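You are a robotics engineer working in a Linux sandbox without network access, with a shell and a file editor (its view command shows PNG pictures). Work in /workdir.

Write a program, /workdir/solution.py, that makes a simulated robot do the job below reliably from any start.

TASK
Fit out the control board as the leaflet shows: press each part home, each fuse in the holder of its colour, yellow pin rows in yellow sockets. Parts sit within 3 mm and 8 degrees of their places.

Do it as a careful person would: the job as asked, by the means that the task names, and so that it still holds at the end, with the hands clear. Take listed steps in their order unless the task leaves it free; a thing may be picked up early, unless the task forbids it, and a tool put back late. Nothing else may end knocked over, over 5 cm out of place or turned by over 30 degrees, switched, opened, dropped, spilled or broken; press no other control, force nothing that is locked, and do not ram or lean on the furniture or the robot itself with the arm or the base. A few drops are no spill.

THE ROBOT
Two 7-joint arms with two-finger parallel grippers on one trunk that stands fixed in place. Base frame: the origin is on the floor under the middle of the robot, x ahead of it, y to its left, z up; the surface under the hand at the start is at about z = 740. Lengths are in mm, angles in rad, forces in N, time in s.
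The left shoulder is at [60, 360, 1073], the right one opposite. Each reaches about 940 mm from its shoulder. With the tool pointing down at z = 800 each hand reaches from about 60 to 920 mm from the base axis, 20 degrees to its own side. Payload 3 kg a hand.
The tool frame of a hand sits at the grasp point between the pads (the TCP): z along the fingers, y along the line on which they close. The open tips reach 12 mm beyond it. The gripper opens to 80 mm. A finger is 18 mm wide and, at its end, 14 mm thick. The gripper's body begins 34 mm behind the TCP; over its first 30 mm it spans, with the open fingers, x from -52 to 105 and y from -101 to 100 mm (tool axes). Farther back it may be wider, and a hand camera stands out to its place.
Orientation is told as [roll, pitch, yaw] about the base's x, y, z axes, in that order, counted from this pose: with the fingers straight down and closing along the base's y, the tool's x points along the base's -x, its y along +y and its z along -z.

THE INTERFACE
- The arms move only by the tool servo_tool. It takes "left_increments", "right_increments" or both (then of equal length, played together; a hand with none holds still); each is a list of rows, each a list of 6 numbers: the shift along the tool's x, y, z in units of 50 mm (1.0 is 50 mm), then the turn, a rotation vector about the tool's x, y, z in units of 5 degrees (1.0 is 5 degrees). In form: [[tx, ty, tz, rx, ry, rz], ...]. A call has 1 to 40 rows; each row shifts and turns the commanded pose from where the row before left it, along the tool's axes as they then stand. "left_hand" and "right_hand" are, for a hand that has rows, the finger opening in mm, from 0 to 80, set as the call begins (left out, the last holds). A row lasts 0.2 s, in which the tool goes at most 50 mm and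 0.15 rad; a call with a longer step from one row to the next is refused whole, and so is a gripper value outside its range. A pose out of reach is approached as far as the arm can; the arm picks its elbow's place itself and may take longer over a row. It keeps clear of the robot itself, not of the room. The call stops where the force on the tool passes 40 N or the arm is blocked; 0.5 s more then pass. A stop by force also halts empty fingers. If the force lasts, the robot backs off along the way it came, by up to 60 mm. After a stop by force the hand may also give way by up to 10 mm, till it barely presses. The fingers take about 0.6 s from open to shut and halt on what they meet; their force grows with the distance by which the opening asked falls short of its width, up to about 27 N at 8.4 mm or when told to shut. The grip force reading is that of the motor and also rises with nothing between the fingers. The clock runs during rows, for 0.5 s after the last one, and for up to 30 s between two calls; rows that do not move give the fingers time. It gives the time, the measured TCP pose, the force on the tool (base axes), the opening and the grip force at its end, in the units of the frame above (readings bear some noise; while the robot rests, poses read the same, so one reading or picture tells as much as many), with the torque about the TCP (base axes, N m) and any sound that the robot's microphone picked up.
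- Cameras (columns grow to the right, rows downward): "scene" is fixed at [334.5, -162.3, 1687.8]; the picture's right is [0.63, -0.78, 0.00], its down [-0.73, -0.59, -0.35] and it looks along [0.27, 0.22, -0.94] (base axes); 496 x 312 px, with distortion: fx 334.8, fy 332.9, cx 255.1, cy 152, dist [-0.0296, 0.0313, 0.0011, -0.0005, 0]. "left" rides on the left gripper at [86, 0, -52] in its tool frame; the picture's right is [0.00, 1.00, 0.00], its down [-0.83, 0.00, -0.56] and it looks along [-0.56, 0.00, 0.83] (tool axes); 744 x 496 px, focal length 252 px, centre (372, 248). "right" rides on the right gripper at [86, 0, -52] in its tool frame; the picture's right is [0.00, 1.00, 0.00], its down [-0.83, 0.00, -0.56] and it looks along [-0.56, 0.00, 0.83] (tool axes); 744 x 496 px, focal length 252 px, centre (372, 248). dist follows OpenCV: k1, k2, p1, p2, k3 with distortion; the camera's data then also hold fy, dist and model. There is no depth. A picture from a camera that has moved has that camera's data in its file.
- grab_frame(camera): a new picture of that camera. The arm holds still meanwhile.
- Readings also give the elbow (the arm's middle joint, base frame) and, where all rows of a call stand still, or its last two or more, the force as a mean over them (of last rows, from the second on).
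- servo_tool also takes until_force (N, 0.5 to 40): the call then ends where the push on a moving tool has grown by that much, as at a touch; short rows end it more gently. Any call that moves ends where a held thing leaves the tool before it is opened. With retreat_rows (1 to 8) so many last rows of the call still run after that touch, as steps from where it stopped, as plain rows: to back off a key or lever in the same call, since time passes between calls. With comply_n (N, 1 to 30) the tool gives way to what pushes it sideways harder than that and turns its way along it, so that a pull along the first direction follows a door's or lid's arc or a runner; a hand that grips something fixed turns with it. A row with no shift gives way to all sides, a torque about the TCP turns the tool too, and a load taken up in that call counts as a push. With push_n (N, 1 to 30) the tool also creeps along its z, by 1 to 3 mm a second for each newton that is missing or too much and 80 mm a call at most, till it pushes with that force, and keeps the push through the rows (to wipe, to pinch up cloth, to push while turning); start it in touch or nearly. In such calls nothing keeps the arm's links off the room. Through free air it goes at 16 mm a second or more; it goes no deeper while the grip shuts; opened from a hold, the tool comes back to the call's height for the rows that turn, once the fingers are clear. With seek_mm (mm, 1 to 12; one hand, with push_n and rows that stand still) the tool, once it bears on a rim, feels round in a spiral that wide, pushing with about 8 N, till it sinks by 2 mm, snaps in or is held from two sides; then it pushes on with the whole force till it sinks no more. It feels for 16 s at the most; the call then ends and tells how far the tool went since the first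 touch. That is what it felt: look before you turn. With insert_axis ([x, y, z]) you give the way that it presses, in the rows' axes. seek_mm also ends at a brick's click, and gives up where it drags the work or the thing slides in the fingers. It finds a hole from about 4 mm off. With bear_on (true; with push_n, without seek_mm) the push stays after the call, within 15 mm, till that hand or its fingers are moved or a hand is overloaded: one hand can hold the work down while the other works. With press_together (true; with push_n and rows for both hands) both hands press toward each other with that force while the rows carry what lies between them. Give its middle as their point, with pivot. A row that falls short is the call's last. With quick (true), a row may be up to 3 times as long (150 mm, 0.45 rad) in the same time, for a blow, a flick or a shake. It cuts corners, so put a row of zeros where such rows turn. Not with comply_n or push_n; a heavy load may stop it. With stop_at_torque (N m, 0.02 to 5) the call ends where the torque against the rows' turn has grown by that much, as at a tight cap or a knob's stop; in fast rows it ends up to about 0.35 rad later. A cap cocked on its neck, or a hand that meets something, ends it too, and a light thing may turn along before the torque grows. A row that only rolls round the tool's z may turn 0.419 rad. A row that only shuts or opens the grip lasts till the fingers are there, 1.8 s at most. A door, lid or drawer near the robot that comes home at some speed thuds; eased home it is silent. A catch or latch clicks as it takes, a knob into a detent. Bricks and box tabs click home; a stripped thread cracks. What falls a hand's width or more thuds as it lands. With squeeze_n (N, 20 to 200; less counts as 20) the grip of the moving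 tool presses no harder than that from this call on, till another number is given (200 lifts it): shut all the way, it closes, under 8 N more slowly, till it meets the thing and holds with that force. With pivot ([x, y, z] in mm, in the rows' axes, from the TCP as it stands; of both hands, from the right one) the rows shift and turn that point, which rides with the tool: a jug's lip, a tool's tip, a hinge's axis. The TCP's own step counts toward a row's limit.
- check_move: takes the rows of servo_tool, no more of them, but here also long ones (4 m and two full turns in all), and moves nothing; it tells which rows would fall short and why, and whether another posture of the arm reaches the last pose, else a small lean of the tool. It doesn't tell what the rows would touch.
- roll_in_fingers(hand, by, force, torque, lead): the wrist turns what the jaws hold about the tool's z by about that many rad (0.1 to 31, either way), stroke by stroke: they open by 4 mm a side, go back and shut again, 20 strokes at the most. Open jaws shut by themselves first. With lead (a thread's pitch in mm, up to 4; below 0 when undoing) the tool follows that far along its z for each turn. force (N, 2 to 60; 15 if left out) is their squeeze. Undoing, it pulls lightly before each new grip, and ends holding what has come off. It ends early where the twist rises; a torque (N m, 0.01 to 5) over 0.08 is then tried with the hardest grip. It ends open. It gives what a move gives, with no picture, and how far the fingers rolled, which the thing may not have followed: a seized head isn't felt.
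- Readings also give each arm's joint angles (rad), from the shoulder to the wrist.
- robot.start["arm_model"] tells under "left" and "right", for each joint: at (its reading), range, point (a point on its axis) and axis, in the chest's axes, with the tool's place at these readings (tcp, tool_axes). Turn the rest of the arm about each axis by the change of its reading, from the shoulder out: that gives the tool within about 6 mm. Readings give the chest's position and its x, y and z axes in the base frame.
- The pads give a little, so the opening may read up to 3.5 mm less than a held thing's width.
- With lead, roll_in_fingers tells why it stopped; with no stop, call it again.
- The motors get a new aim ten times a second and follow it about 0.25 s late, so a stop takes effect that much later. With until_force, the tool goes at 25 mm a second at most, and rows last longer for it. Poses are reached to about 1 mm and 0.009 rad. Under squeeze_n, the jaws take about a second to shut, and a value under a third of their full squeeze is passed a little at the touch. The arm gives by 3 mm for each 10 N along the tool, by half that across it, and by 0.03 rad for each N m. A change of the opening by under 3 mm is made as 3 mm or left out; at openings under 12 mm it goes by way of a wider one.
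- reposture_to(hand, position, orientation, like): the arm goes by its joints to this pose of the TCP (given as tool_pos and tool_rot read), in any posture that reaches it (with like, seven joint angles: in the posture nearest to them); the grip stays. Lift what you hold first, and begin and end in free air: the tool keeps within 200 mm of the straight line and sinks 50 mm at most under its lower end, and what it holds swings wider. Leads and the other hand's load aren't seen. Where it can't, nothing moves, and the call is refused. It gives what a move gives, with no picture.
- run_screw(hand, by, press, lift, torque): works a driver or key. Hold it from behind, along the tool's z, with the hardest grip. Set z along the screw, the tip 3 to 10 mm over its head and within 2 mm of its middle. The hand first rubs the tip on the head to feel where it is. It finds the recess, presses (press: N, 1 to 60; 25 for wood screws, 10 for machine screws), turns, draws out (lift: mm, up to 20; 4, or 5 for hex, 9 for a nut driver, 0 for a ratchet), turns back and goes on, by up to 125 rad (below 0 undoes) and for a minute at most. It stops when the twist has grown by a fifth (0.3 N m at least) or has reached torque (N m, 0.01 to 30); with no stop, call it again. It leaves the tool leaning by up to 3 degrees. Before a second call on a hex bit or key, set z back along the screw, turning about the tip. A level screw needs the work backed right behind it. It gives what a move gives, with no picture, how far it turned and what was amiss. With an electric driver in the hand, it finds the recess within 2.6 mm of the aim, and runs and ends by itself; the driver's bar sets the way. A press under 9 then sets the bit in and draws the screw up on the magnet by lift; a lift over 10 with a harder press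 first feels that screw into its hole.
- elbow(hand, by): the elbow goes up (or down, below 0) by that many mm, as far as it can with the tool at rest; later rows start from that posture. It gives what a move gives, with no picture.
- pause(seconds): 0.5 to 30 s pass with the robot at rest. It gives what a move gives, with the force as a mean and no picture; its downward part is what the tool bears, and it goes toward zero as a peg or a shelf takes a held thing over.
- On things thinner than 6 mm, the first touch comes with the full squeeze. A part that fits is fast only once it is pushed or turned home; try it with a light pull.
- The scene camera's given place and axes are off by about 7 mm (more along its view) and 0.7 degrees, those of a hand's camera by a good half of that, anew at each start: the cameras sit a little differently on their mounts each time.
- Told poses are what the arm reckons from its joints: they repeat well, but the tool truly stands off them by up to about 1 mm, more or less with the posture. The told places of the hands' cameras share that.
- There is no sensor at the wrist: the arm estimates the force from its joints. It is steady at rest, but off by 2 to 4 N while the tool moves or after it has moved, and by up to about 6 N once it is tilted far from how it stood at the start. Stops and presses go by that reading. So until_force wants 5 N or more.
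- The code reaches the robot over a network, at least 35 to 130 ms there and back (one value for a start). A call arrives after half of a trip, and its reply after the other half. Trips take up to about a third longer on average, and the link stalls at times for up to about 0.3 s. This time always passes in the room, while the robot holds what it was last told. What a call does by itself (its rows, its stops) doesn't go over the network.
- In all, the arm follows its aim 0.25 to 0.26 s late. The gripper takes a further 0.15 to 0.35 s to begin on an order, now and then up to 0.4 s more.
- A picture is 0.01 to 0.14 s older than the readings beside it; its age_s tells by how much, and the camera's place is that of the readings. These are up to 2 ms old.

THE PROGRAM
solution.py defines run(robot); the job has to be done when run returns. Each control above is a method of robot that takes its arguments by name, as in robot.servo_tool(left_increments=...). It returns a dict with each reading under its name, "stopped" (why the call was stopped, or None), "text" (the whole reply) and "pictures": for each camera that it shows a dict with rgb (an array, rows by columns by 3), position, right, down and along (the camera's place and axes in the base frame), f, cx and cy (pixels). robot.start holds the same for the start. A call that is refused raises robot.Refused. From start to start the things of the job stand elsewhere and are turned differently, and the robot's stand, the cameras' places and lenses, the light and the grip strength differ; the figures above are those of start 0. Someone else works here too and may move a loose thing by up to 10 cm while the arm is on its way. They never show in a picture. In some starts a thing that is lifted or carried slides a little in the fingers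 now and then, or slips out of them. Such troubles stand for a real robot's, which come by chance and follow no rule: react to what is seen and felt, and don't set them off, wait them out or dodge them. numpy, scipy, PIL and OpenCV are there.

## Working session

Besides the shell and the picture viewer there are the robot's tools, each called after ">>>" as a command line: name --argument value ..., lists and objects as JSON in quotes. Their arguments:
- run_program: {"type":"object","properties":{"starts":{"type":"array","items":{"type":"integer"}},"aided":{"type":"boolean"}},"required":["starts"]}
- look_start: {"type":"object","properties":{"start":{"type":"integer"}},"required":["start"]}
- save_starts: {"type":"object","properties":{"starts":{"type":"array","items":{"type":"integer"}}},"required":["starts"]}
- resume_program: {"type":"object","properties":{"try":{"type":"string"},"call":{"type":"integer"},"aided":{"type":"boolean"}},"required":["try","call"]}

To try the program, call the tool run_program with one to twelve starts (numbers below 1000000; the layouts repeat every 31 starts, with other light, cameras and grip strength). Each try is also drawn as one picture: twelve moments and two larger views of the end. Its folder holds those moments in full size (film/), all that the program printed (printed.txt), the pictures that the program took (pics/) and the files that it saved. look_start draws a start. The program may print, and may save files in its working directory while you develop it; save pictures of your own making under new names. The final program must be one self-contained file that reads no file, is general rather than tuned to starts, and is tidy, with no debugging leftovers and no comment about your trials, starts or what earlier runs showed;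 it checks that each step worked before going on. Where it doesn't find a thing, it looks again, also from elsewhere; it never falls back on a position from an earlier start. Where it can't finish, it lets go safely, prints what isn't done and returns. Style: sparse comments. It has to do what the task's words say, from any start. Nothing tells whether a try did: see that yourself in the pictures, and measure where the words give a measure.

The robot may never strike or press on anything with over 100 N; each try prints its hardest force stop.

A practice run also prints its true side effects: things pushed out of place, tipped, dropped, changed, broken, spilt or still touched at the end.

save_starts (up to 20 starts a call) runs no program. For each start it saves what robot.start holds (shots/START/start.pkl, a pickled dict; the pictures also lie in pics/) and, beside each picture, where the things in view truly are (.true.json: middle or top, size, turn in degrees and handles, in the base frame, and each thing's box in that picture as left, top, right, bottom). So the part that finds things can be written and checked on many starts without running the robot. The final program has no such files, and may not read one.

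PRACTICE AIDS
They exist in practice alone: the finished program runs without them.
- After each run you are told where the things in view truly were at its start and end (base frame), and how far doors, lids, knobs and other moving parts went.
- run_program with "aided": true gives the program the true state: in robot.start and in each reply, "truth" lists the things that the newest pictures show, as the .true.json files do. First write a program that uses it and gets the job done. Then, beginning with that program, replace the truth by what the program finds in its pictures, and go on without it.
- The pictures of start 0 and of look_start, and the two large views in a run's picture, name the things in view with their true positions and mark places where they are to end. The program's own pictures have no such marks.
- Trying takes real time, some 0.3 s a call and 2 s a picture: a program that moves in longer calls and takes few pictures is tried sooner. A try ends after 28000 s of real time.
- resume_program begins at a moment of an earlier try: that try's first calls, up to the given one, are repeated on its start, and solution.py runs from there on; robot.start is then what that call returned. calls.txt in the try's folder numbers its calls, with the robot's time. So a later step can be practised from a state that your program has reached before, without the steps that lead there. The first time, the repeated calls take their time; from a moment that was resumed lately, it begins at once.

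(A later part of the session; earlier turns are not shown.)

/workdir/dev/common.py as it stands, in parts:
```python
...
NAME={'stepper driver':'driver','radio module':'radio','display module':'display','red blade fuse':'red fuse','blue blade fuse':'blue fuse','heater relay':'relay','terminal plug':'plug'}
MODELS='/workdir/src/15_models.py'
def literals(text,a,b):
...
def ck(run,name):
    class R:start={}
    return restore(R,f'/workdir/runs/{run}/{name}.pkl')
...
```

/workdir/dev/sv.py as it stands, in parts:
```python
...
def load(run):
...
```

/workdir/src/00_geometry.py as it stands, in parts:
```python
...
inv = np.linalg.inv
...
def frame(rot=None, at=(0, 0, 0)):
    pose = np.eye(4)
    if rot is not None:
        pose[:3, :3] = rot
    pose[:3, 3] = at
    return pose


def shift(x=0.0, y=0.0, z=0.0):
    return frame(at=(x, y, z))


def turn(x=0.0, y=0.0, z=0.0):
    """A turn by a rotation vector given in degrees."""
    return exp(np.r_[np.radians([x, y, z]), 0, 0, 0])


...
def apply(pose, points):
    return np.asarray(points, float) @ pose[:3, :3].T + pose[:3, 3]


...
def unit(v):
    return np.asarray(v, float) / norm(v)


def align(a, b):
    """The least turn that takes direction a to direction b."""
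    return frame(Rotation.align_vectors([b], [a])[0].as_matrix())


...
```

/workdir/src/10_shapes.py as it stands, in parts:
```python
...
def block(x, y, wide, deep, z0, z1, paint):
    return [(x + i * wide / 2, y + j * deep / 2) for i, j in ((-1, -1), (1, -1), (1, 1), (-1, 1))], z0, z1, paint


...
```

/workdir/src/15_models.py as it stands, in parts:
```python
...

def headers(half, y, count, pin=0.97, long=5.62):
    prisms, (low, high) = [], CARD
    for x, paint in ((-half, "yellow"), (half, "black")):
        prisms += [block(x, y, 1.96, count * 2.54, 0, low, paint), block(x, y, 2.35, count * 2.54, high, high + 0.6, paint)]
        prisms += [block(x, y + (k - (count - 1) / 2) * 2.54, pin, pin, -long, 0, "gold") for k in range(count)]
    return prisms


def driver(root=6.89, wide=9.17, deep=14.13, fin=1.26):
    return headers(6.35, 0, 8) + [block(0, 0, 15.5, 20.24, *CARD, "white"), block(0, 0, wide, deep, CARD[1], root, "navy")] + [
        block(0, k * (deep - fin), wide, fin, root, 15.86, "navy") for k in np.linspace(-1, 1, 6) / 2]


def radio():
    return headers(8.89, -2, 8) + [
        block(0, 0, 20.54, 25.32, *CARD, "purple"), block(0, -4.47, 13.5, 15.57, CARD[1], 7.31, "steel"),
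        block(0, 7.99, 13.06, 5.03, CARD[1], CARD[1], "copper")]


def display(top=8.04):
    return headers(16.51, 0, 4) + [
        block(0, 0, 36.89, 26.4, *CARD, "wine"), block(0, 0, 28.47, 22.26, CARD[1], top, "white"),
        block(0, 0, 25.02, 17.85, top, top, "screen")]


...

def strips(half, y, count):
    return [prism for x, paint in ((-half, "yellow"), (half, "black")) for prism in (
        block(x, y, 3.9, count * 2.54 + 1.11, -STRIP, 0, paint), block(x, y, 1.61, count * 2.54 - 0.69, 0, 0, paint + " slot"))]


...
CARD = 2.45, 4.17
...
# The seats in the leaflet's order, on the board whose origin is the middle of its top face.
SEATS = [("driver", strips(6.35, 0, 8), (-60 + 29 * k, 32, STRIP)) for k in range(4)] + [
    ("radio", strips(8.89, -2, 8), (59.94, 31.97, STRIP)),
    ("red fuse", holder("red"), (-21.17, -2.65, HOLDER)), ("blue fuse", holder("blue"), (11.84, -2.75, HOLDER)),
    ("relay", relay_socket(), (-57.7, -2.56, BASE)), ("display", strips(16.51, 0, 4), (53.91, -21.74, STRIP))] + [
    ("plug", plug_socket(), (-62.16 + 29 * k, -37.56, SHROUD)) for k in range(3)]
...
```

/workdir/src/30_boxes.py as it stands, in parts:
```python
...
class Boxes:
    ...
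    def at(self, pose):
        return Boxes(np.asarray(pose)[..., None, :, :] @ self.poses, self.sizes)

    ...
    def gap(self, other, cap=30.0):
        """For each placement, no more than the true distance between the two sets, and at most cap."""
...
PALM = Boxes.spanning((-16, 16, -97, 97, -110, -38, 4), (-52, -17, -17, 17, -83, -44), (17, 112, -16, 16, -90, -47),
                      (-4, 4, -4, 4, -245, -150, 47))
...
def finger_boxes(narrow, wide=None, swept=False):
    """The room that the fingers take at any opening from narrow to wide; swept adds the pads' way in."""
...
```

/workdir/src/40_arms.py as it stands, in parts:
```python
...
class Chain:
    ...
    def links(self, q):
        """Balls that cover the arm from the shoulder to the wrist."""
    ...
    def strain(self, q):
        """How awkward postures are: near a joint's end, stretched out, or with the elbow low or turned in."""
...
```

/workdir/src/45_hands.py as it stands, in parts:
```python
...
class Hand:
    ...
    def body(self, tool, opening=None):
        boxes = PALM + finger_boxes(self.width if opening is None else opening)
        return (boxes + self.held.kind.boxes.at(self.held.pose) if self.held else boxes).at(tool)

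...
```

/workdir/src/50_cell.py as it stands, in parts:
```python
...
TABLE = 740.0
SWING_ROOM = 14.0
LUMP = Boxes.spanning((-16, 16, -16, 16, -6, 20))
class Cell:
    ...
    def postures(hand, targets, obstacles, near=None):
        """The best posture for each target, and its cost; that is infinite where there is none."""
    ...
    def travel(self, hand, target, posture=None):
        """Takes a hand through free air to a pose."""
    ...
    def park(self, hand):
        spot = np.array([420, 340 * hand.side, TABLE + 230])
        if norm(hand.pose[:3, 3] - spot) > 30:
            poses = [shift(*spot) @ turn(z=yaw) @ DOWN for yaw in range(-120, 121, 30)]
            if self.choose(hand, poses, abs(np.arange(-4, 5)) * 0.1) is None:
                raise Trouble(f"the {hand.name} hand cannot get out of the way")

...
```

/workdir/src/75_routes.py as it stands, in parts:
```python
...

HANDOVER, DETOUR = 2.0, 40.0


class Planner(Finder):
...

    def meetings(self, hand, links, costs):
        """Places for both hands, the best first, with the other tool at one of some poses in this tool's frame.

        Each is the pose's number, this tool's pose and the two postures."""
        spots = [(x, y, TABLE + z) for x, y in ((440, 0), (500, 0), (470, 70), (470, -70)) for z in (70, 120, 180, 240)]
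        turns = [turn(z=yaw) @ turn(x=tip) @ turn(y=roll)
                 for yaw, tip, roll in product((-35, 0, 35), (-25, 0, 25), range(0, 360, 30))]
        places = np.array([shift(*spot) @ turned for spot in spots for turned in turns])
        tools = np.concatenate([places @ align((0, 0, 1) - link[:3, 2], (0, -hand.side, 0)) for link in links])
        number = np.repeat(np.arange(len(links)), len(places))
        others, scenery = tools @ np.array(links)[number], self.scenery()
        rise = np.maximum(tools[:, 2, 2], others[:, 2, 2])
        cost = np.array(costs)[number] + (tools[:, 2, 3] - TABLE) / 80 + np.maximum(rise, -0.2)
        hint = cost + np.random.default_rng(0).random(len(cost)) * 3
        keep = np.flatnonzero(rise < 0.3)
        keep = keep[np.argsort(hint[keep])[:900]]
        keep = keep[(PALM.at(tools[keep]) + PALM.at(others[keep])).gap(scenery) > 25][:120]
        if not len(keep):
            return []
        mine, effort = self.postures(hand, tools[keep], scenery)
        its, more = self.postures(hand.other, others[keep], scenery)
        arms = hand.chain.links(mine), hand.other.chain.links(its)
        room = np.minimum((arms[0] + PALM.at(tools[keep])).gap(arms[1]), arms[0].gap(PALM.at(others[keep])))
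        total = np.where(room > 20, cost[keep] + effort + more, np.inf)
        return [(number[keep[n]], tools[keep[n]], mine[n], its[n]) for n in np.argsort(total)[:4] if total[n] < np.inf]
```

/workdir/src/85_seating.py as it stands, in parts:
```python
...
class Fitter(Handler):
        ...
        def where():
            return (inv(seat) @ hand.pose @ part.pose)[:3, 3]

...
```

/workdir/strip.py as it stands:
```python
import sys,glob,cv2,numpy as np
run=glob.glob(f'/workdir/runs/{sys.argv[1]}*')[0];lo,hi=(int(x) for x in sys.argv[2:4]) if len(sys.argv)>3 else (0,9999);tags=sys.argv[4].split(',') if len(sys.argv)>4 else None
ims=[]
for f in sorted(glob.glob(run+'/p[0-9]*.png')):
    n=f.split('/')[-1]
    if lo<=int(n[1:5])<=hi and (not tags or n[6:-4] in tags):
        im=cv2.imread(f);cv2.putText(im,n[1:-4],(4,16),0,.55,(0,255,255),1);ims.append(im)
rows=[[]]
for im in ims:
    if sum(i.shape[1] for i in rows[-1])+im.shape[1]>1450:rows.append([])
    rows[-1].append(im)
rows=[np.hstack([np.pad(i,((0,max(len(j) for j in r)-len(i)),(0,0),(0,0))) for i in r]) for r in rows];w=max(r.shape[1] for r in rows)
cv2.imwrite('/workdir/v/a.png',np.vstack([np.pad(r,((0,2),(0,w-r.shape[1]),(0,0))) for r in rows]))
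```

View /workdir/runs/030_start2/film.png

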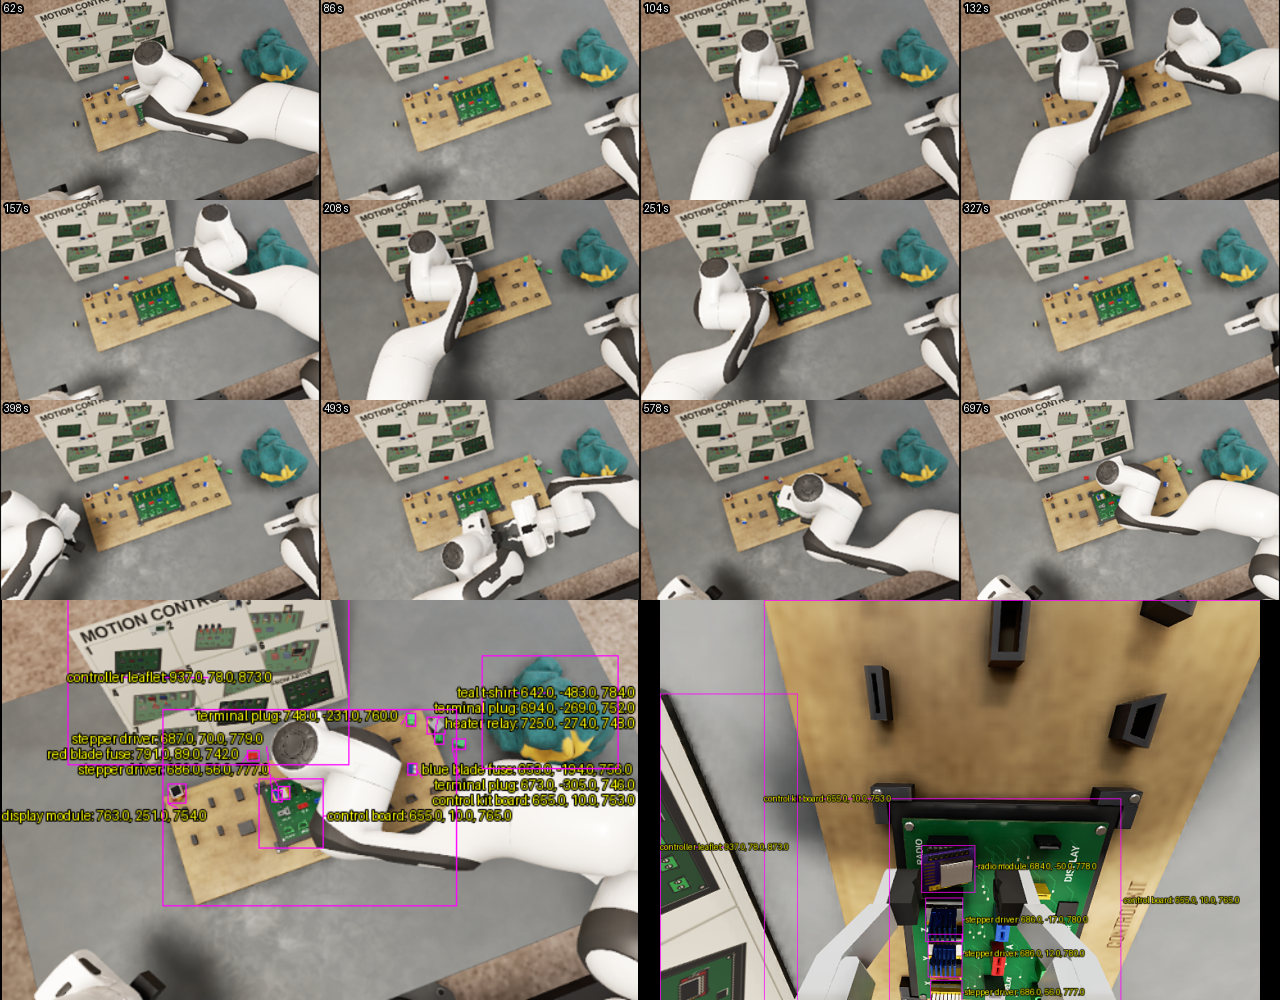

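```bash
cd /workdir && python3 strip.py 030 408 440 && ls runs/030_start2/pics | tail -20; cat shots/2/pics/000_scene.true.json | head -c 2500
```

```text
432_right.json
432_right.png
441_right.json
441_right.png
446_right.json
446_right.png
452_right.json
452_right.png
456_right.json
456_right.png
461_right.json
461_right.png
470_right.json
470_right.png
473_right.json
473_right.png
481_right.json
481_right.png
485_right.json
485_right.png
{"time_s": 0.0, "things": [{"name": "stepper driver", "centre": [744.0, 181.0, 761.0], "size": [15.0, 20.0, 22.0], "yaw": -77.0, "tilt": 105, "foot_top_z": [751.0, 771.0], "box": [160, 142, 171, 153]}, {"name": "stepper driver", "centre": [760.0, 137.0, 761.0], "size": [15.0, 20.0, 22.0], "yaw": 153.0, "tilt": 105, "foot_top_z": [751.0, 771.0], "box": [176, 131, 185, 140]}, {"name": "stepper driver", "centre": [648.0, 220.0, 761.0], "size": [15.0, 20.0, 22.0], "yaw": 157.0, "tilt": 105, "foot_top_z": [751.0, 771.0], "box": [157, 184, 167, 192]}, {"name": "stepper driver", "centre": [678.0, 329.0, 747.0], "size": [15.0, 20.0, 22.0], "yaw": -97.0, "tilt": 105, "foot_top_z": [737.0, 757.0], "box": [115, 188, 123, 197]}, {"name": "radio module", "centre": [754.0, 43.0, 761.0], "size": [21.0, 26.0, 14.0], "yaw": 103.0, "tilt": 0, "foot_top_z": [754.0, 768.0], "box": [210, 119, 223, 131]}, {"name": "display module", "centre": [763.0, 251.0, 754.0], "size": [37.0, 26.0, 14.0], "yaw": 8.0, "tilt": 25, "foot_top_z": [739.0, 769.0], "box": [129, 143, 143, 158]}, {"name": "red blade fuse", "centre": [791.0, 89.0, 742.0], "size": [19.0, 5.0, 19.0], "yaw": 74.0, "tilt": 87, "foot_top_z": [739.0, 745.0], "box": [191, 117, 200, 125]}, {"name": "blue blade fuse", "centre": [653.0, -194.0, 756.0], "size": [19.0, 5.0, 19.0], "yaw": 152.0, "tilt": 87,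 "foot_top_z": [753.0, 759.0], "box": [315, 127, 323, 136]}, {"name": "heater relay", "centre": [725.0, -274.0, 748.0], "size": [23.0, 15.0, 33.0], "yaw": -66.0, "tilt": 90, "foot_top_z": [740.0, 755.0], "box": [331, 91, 341, 104]}, {"name": "terminal plug", "centre": [694.0, -269.0, 752.0], "size": [15.0, 12.0, 22.0], "yaw": -17.0, "tilt": 142, "foot_top_z": [740.0, 765.0], "box": [337, 104, 342, 112]}, {"name": "terminal plug", "centre": [673.0, -305.0, 746.0], "size": [15.0, 12.0, 22.0], "yaw": -37.0, "tilt": 90, "foot_top_z": [740.0, 752.0]}, {"name": "terminal plug", "centre": [748.0, -231.0, 760.0], "size": [15.0, 12.0, 22.0], "yaw": 66.0, "tilt": 90, "foot_top_z": [754.0, 766.0], "box": [315, 88, 322, 98]}, {"name": "teal t-shirt", "centre": [642.0, -483.0, 784.0], "corners": [[790.0, -548.0, 747.0], [743.0, -399.0, 742.0], [567.0, -420.0, 801.0], [571.0, -574.0, 743.0]], "top_z": 884.0, "own_corners": [[650.0, -577.0, 743.0], [623.0, -473.0, 742.0], [771.0, -564.0, 752.0], [583.0, -552.0, 741.0]], "lies_open": 0.12, "neck": [675.0, -373.0, 745.0]}, {"name": "control board", "centre": [655.0, 10.0, 765.0], "size": [176.0,
```

View /workdir/v/a.png

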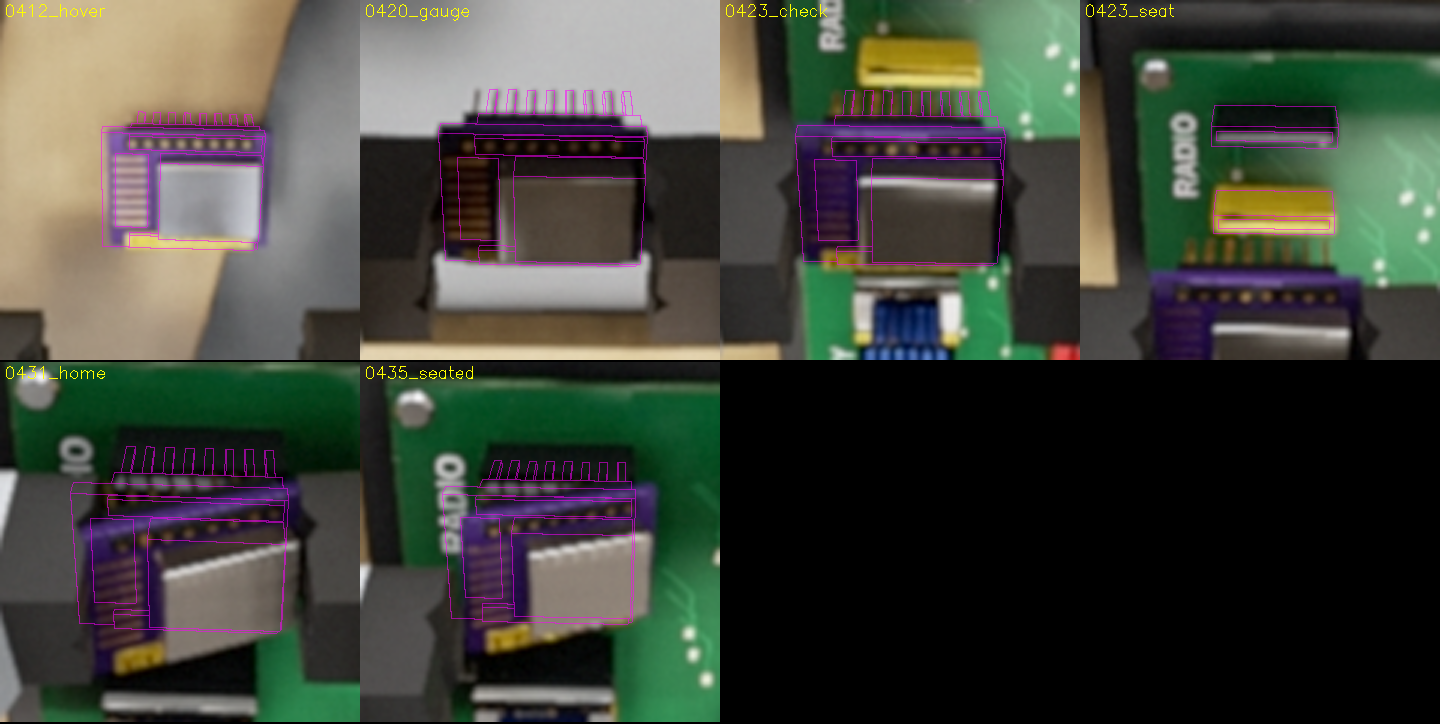

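```bash
cd /workdir && for d in runs/014_*; do echo $d $(stat -c %y $d/log.pkl | cut -c12-19) $(stat -c %y $d/solution.py | cut -c12-19) $(tail -1 $d/calls.txt | cut -c1-60); done; sed -n '/^## 426 /,/^## 431 /p' runs/030_start2/log.txt | cut -c1-260 | grep -v "^left\|elbow\|joint\|chest"; sed -n '470,485p' runs/030_start2/calls.txt | cut -c1-120; nproc
```

```text
runs/014_start10 15:29:30 15:26:55 143 187.4 s grab_frame
runs/014_start14 15:29:24 15:26:53 144 179.8 s grab_frame
runs/014_start17 15:29:29 15:27:07 135 171.1 s grab_frame
runs/014_start3 15:29:24 15:26:55 140 184.4 s grab_frame
runs/014_start6 15:29:40 15:27:07 140 185.7 s grab_frame
runs/014_start7 15:29:11 15:26:55 130 175.2 s grab_frame
## 426 servo_tool {'right_increments': ([-2.42, 0.03, 9.79, -0.06, 0.03, 0.1], 1), 'until_force': 6.0}
t: 686.3
right_tool_pos: [686.3, -51.2, 794.0]
right_tool_rot: [-0.011, 0.237, 1.585]
right_contact_force: [1.4, 0.0, 1.5]
right_torque: [0.35, 0.02, 0.19]
right_gripper_width: 25.0
right_grasp_force: 24.3
stopped in row 1 (right hand): the force on the tool changed by as much as was asked; the commanded pose now lies on the row's line, as far along as the tool got
## 427 servo_tool {'right_increments': ([0.0, 0.0, 0.0, 0.0, 0.0, 0.0], 6), 'push_n': 30.0, 'insert_axis': [-0.15, 0.19, 0.97], 'comply_n': 3}
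t: 688.1
right_tool_pos: [684.2, -51.1, 785.0]
right_tool_rot: [-0.025, 0.236, 1.58]
right_contact_force: [1.1, 0.1, 25.0]
right_mean force: [0.63, -0.1, 18.71]
right_torque: [0.24, 0.09, 0.24]
right_gripper_width: 24.2
right_grasp_force: 24.8
## 428 servo_tool {'right_increments': ([0.0, 0.0, 0.0, 0.0, 0.0, 0.0], 6), 'push_n': 30.0, 'insert_axis': [-0.15, 0.2, 0.97], 'comply_n': 3}
t: 689.9
right_tool_pos: [684.2, -51.2, 784.2]
right_tool_rot: [-0.032, 0.232, 1.576]
right_contact_force: [6.2, 2.4, 28.6]
right_mean force: [3.73, 1.18, 28.49]
right_torque: [0.22, 0.01, 0.21]
right_gripper_width: 24.2
right_grasp_force: 25.0
## 429 servo_tool {'right_increments': ([0.0, 0.0, 0.0, 0.0, 0.0, 0.0], 6), 'push_n': 30.0, 'insert_axis': [-0.14, 0.21, 0.97], 'comply_n': 3}
t: 691.6
right_tool_pos: [684.2, -51.2, 784.2]
right_tool_rot: [-0.032, 0.232, 1.576]
right_contact_force: [6.0, 2.5, 28.6]
right_mean force: [5.95, 2.25, 28.97]
right_torque: [0.22, -0.03, 0.19]
right_gripper_width: 24.2
right_grasp_force: 25.3
## 430 pause {'seconds': 0.5}
t: 692.7
right_tool_pos: [684.1, -51.2, 784.2]
right_tool_rot: [-0.032, 0.232, 1.576]
right_contact_force: [6.0, 2.1, 28.6]
right_mean force: [5.98, 2.26, 28.63]
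right_torque: [0.25, -0.01, 0.21]
right_gripper_width: 24.2
right_grasp_force: 25.3
## 431 grab_frame {'camera': 'right'}
2
```

```bash
cd /workdir && cat dev/t_tune.py dev/x9.py; head -5 runs/030_start2/calls.txt; grep -n "push_n" runs/030_start2/calls.txt | cut -c1-100; grep "^## .*push_n" runs/030_start2/log.txt | cut -c1-60
```

```text
exec(open('/workdir/dev/sv.py').read())
res=pickle.load(open('dev/poses.pkl','rb'));D=[]
for r,items in zip(RUNS,res):
    b,vs,cl=load(r)
    for n,pose,g,e,t in items:
        if e[0]>4 or max(e[1:])>8 or g<(.2 if n=='driver' else 0):continue
        c=np.array(t['centre'],float);sh=Shape(PARTS[n])
        for v in best_views(cl+vs,c)[:2]:
            if norm(v.pose[:3,3]-c)<135:D.append(dict(n=n,v=v,c=c,rot=pose,pose=pose,th=b.things()+v.things))
def setup(names,lim):
    global S
    S=[d for d in D if d['n'] in names];S=S[::max(1,len(S)//lim)];print(names,len(S))
def patches():
    sh={n:Shape(PARTS[n]) for n in PARTS}
    for d in S:
        p=d.get('p')
        if p is None or len(p.shape.tints)!=len(sh[d['n']].tints):p=d['p']=Patch(d['v'],sh[d['n']],apply(d['pose'],sh[d['n']].verts),7,1,4,d['th'],plain=1,strict=.1)
        p.shape=sh[d['n']];yield d,p
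def refit():
    for d,p in patches():
        k=type('K',(),{'shape':p.shape});c0=frame(d['rot'][:3,:3],d['c'])@shift(*-p.shape.centre)
        d['pose']=fit([p],d['pose'],held_still(k,c0,2,(.6,.6,.25)),rounds=6)[0]
def cost():return sum(p.compare(d['pose'],False)[0] for d,p in patches())
if __name__=='__main__':
  for names,a,b in[(['driver'],'def headers','def radio'),(['radio'],'def radio','def display'),(['display'],'def display','def fuse'),(['red fuse','blue fuse'],'def fuse','def relay'),(['relay'],'def relay','def plug'),(['plug'],'def plug','def strips'),(['driver','radio','display'],'CARD = ','STRIP, HOLDER')]:
    if sys.argv[1:] and names[0] not in sys.argv[1:]:continue
    setup(names,24);refit();tune(a,b,cost,refit,6,.25)
  for n in PARTS:
    s=Shape(PARTS[n]);print(n,s.verts.max(0)-s.verts.min(0))
def run(robot):
    R,b=resume(robot,'/workdir/runs/028_start2/ck44.pkl',44)
    for hand,at in ((b.hands[1],(745,-60)),(b.hands[0],(570,60))):
        b.park(hand.other);hand.grip(0);P=shift(*at,754+12.5)@turn(z=20*hand.side)@DOWN
        b.travel(hand,shift(z=40)@P);g=hand.chain.give(hand.joints,(0,0,-10));print(hand.name,'give',g)
        out=-g*(1,1,0);out/=norm(out)
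        for slope,opt in ((0,{}),(.15,{}),(.3,{}),(0,{'comply_n':2}),(.15,{'comply_n':2})):
            hand.move(shift(z=4)@P);f0=hand.force;hand.touch(shift(z=-4)@P,7);p=hand.pose;f1=hand.force
            way=unit(-out*slope-(0,0,1))
            try:hand.play([np.zeros(6)]*6,push_n=30,insert_axis=(way@p[:3,:3]).tolist(),**opt)
            except NoWay as e:print(e);continue
            d=(hand.pose-p)[:3,3];f=hand.force;q=hand.pose;hand.call('pause',seconds=.5);hand.aim=hand.pose
            print(slope,opt,'z',round(p[2,3]-766.5,2),'f0',f0,'f1',f1,'drift',d,round(d@out,2),'F',f,round(f@out,1),'rot',dg(log(inv(p)@q))[:3],'after',(hand.pose-p)[:3,3],hand.force)
        hand.move(shift(z=40)@P)
1 3.5 s reposture_to
2 4.7 s servo_tool
3 6.3 s reposture_to
4 6.4 s grab_frame
5 7.6 s servo_tool
## 256 servo_tool {'right_increments': ([0.0, 0.0, 0.0, 0.0,
## 305 servo_tool {'right_increments': ([0.0, 0.0, 0.0, 0.0,
## 306 servo_tool {'right_increments': ([0.0, 0.0, 0.0, 0.0,
## 307 servo_tool {'right_increments': ([0.0, 0.0, 0.0, 0.0,
## 356 servo_tool {'right_increments': ([0.0, 0.0, 0.0, 0.0,
## 401 servo_tool {'right_increments': ([0.0, 0.0, 0.0, 0.0,
## 427 servo_tool {'right_increments': ([0.0, 0.0, 0.0, 0.0,
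## 428 servo_tool {'right_increments': ([0.0, 0.0, 0.0, 0.0,
## 429 servo_tool {'right_increments': ([0.0, 0.0, 0.0, 0.0,
```

```bash
cd /workdir && cp -r src src_030
python3 - <<'E'
import re
p='src/15_models.py';t=open(p).read()
t=t.replace('def headers(half, y, count,','def headers(half, count,').replace('block(x, y, 1.96, count','block(x, 0, 1.96, count').replace('block(x, y, 2.35, count','block(x, 0, 2.35, count').replace('block(x, y + (k - (count - 1) / 2) * 2.54','block(x, (k - (count - 1) / 2) * 2.54')
t=t.replace('headers(6.35, 0, 8)','headers(6.35, 8)').replace('headers(8.89, -2, 8)','headers(8.89, 8)').replace('headers(16.51, 0, 4)','headers(16.51, 4)')
t=t.replace('def strips(half, y, count)','def strips(half, count)').replace('block(x, y, 3.9,','block(x, 0, 3.9,').replace('block(x, y, 1.61,','block(x, 0, 1.61,')
t=t.replace('strips(6.35, 0, 8)','strips(6.35, 8)').replace('strips(8.89, -2, 8), (59.94, 31.97','strips(8.89, 8), (59.94, 29.97').replace('strips(16.51, 0, 4)','strips(16.51, 4)')
t=t.replace('block(0, -4.47, 13.5, 15.57, CARD[1], 7.31, "steel")','block(0, -3.01, 13.01, 16.01, CARD[1], 6.61, "steel")').replace('block(0, 7.99, 13.06, 5.03','block(0, 9.01, 13.06, 5.03').replace('20.54, 25.32','20.54, 25.9')
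open(p,'w').write(t)

p='src/75_routes.py';t=open(p).read()
i=t.index('    def meetings(')
t=t[:i]+'''    def pairings(self, hand, tools, others, cost):
        """The best of many pairs of poses that the two arms can take at once: its number and the two postures."""
        scenery, hint = self.scenery(), cost + np.random.default_rng(0).random(len(cost)) * 3
        keep = np.argsort(hint)[:min(np.isfinite(hint).sum(), 900)]
        keep = keep[(PALM.at(tools[keep]) + PALM.at(others[keep])).gap(scenery) > 25][:120] if len(keep) else keep
        if not len(keep):
            return []
        mine, effort = self.postures(hand, tools[keep], scenery)
        its, more = self.postures(hand.other, others[keep], scenery)
        arms = hand.chain.links(mine), hand.other.chain.links(its)
        room = np.minimum((arms[0] + PALM.at(tools[keep])).gap(arms[1]), arms[0].gap(PALM.at(others[keep])))
        total = np.where(room > 20, cost[keep] + effort + more, np.inf)
        return [(keep[n], mine[n], its[n]) for n in np.argsort(total)[:4] if total[n] < np.inf]

    def meetings(self, hand, links, costs):
        """Places for both hands, the best first, with the other tool at one of some poses in this tool's frame.

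        Each is the pose's number, this tool's pose and the two postures."""
        spots = [(x, y, TABLE + z) for x, y in ((440, 0), (500, 0), (470, 70), (470, -70)) for z in (70, 120, 180, 240)]
        turns = [turn(z=yaw) @ turn(x=tip) @ turn(y=roll)
                 for yaw, tip, roll in product((-35, 0, 35), (-25, 0, 25), range(0, 360, 30))]
        places = np.array([shift(*spot) @ turned for spot in spots for turned in turns])
        tools = np.concatenate([places @ align((0, 0, 1) - link[:3, 2], (0, -hand.side, 0)) for link in links])
        number = np.repeat(np.arange(len(links)), len(places))
        others = tools @ np.array(links)[number]
        rise = np.maximum(tools[:, 2, 2], others[:, 2, 2])
        cost = np.array(costs)[number] + (tools[:, 2, 3] - TABLE) / 80 + np.where(rise < 0.3, np.maximum(rise, -0.2), np.inf)
        return [(number[n], tools[n], mine, its) for n, mine, its in self.pairings(hand, tools, others, cost)]

    def showings(self, hand):
        """Poses and postures of both hands in which both cameras see a held part, at right angles, against bare table."""
        middle = np.array([0, 0, 12])
        own = unit(hand.mount[:3, 3] - middle)
        places = np.array([shift(x, y, TABLE + z) @ turn(z=yaw) for x, y, z, yaw in product(
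            (380, 430, 480), (-60, 60), (95, 125, 160), range(0, 360, 20))])
        holder, tools, others, spots = PALM + finger_boxes(30) + LUMP.at(shift(z=10)), [], [], []
        for side, ahead, roll in product((-1, 1), (0.3, 0.5), range(0, 360, 30)):
            way = unit((0, side, 0) + ahead * np.cross(own, (0, 1, 0)))
            link = shift(*middle + 105 * way) @ align((0, 0, 1), -way) @ turn(z=roll) @ turn(x=-18) @ inv(hand.other.mount)
            if (PALM + finger_boxes(0, 80)).at(link).gap(holder) > SWING_ROOM:
                tools.append(places @ align(own + way, (0, 0, 1)) @ shift(*-middle))
                others.append(tools[-1] @ link)
                rays = np.array([own, way]) @ tools[-1][:, :3, :3].transpose(0, 2, 1)
                spots.append(places[:, None, :3, 3] - rays * (places[:, 2:3, 3:] - TABLE) / rays[..., 2:])
        tools, others, spots = np.concatenate(tools), np.concatenate(others), np.concatenate(spots)
        bare = np.minimum(-110 - apply(inv(self.board), spots)[..., 1], spots[..., 0] - TABLE_EDGE).min(1)
        cost = np.maximum(70 - bare, 0) / 8 + (tools[:, 2, 3] - TABLE) / 60
        for poses, side in ((tools, hand.side), (others, -hand.side)):
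            cost += 3 * np.maximum(poses[:, 1, 2] * side + 0.2, 0) + 3 * np.maximum(-poses[:, 0, 2] - 0.2, 0)
        return [(tools[n], mine, others[n], its) for n, mine, its in self.pairings(hand, tools, others, cost)]

    def bring_together(self, hand, tool, mine, other, its):
        """Takes both hands to their poses, in an order in which they do not block each other."""
        moves = [(hand, tool, mine), (hand.other, other, its)]
        gaps = [(one.body(pose) + one.chain.links(q)[0]).gap(
            one.other.body(one.other.pose) + one.other.chain.links(one.other.joints)[0], 60) for one, pose, q in moves]
        if max(gaps) < 40:
            self.park(hand.other)
        for move in moves[::-1] if gaps[0] < 40 <= gaps[1] else moves:
            self.travel(*move)
'''
t=t.replace('HANDOVER, DETOUR = 2.0, 40.0','HANDOVER, DETOUR = 2.0, 40.0\nTABLE_EDGE = 260')
open(p,'w').write(t)
E
cat > /tmp/t.py <<'E'
exec(open('/workdir/dev/common.py').read())
b=ck('030_start2','ck215')
for h in b.hands:
    t=time.time();S=b.showings(h);print(h.name,time.time()-t)
    for tool,q,o,q2 in S:print(tool[:3,3],tool[:3,2],o[:3,3],o[:3,2],h.chain.strain(q),h.other.chain.strain(q2))
import json
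d=json.load(open('shots/2/pics/000_scene.json'));print(d)
E
export OMP_NUM_THREADS=1; python3 /tmp/t.py; python3 -c "
import cv2
a=cv2.imread('/workdir/shots/2/pics/000_scene.png');b=cv2.imread('/workdir/shots/2/pics/000_left.png')
import numpy as np
cv2.imwrite('/workdir/v/a.png',np.hstack([cv2.resize(a,(788,496)),b]))"
```

```text
left 0.8825292587280273Traceback (most recent call last):
  File "/tmp/t.py", line 5, in <module>
    for tool,q,o,q2 in S:print(tool[:3,3],tool[:3,2],o[:3,3],o[:3,2],h.chain.strain(q),h.other.chain.strain(q2))
                                                                     ~~~~~~~~~~~~~~^^^
  File "/workdir/src/40_arms.py", line 64, in strain
    return ((np.maximum(1 - room / 0.45, 0) ** 2).sum(1) * 4 + np.maximum(0.95 - q[:, 3], 0) * 8
            ~~~~~~~~~~~~~~~~~~~~~~~~~~~~~~~~~~~~~~~~~^^^
    return umr_sum(a, axis, dtype, out, keepdims, initial, where)
numpy.exceptions.AxisError: axis 1 is out of bounds for array of dimension 1
```

View /workdir/v/a.png

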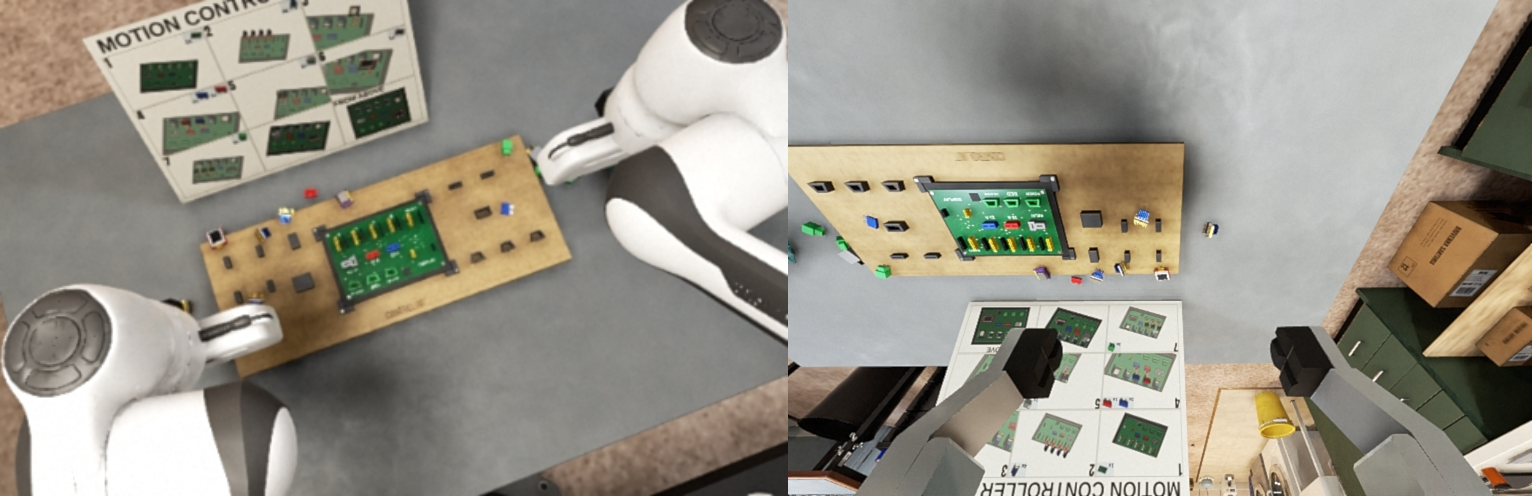

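```bash
cd /workdir && cat > /tmp/t.py <<'E'
exec(open('/workdir/dev/common.py').read())
b=ck('030_start2','ck215')
for h in b.hands:
    t=time.time();S=b.showings(h);print(h.name,time.time()-t)
    for tool,q,o,q2 in S:print(tool[:3,3],tool[:3,2],o[:3,3],o[:3,2],h.chain.strain(q[None]),h.other.chain.strain(q2[None]))
import json
d=json.load(open('shots/2/pics/000_scene.json'))
for u,v in((470,490),(780,372),(0,125),(100,95)):
    u*=496/788;v*=312/496
    r=np.array(d['right'])*(u-d['cx'])/d['f']+np.array(d['down'])*(v-d['cy'])/d['f']+d['along'];p=np.array(d['position']);print(p+r*(740-p[2])/r[2])
E
export OMP_NUM_THREADS=1; python3 /tmp/t.py
```

```text
left 0.8531029224395752
[368.86 -56.71 838.02] [ 0.93 -0.27 -0.25] [ 418.11 -123.32  813.62] [-0.35  0.81 -0.47] [0.04] [0.]
[424.27  70.37 836.9 ] [ 0.48 -0.86 -0.16] [486.16  16.58 864.65] [-0.05  0.73 -0.69] [0.25] [0.]
[368.94 -55.74 866.9 ] [ 0.92 -0.35 -0.16] [ 377.64 -134.81  847.22] [-0.2   0.85 -0.49] [0.04] [0.09]
[418.94 -55.74 866.9 ] [ 0.92 -0.35 -0.16] [ 427.64 -134.81  847.22] [-0.2   0.85 -0.49] [0.36] [0.]
right 0.7882153987884521
[423.52 -69.68 837.87] [ 0.54  0.81 -0.24] [475.78 -46.63 892.23] [-0.   -0.58 -0.81] [0.17] [0.]
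[423.52 -69.68 837.87] [ 0.54  0.81 -0.24] [473.11  -0.55 847.53] [ 0.   -0.79 -0.62] [0.17] [0.]
[424.19 -70.35 866.75] [ 0.48  0.86 -0.15] [483.01 -17.04 894.9 ] [-0.05 -0.72 -0.7 ] [0.06] [0.]
[436.63  50.4  837.83] [-0.55  0.8  -0.24] [436.07 132.39 818.52] [-0.22 -0.85 -0.49] [0.] [0.]
[285.53  17.53 740.  ]
[ 276.89 -477.37  740.  ]
[1073.87  524.09  740.  ]
[1067.82  358.53  740.  ]
```

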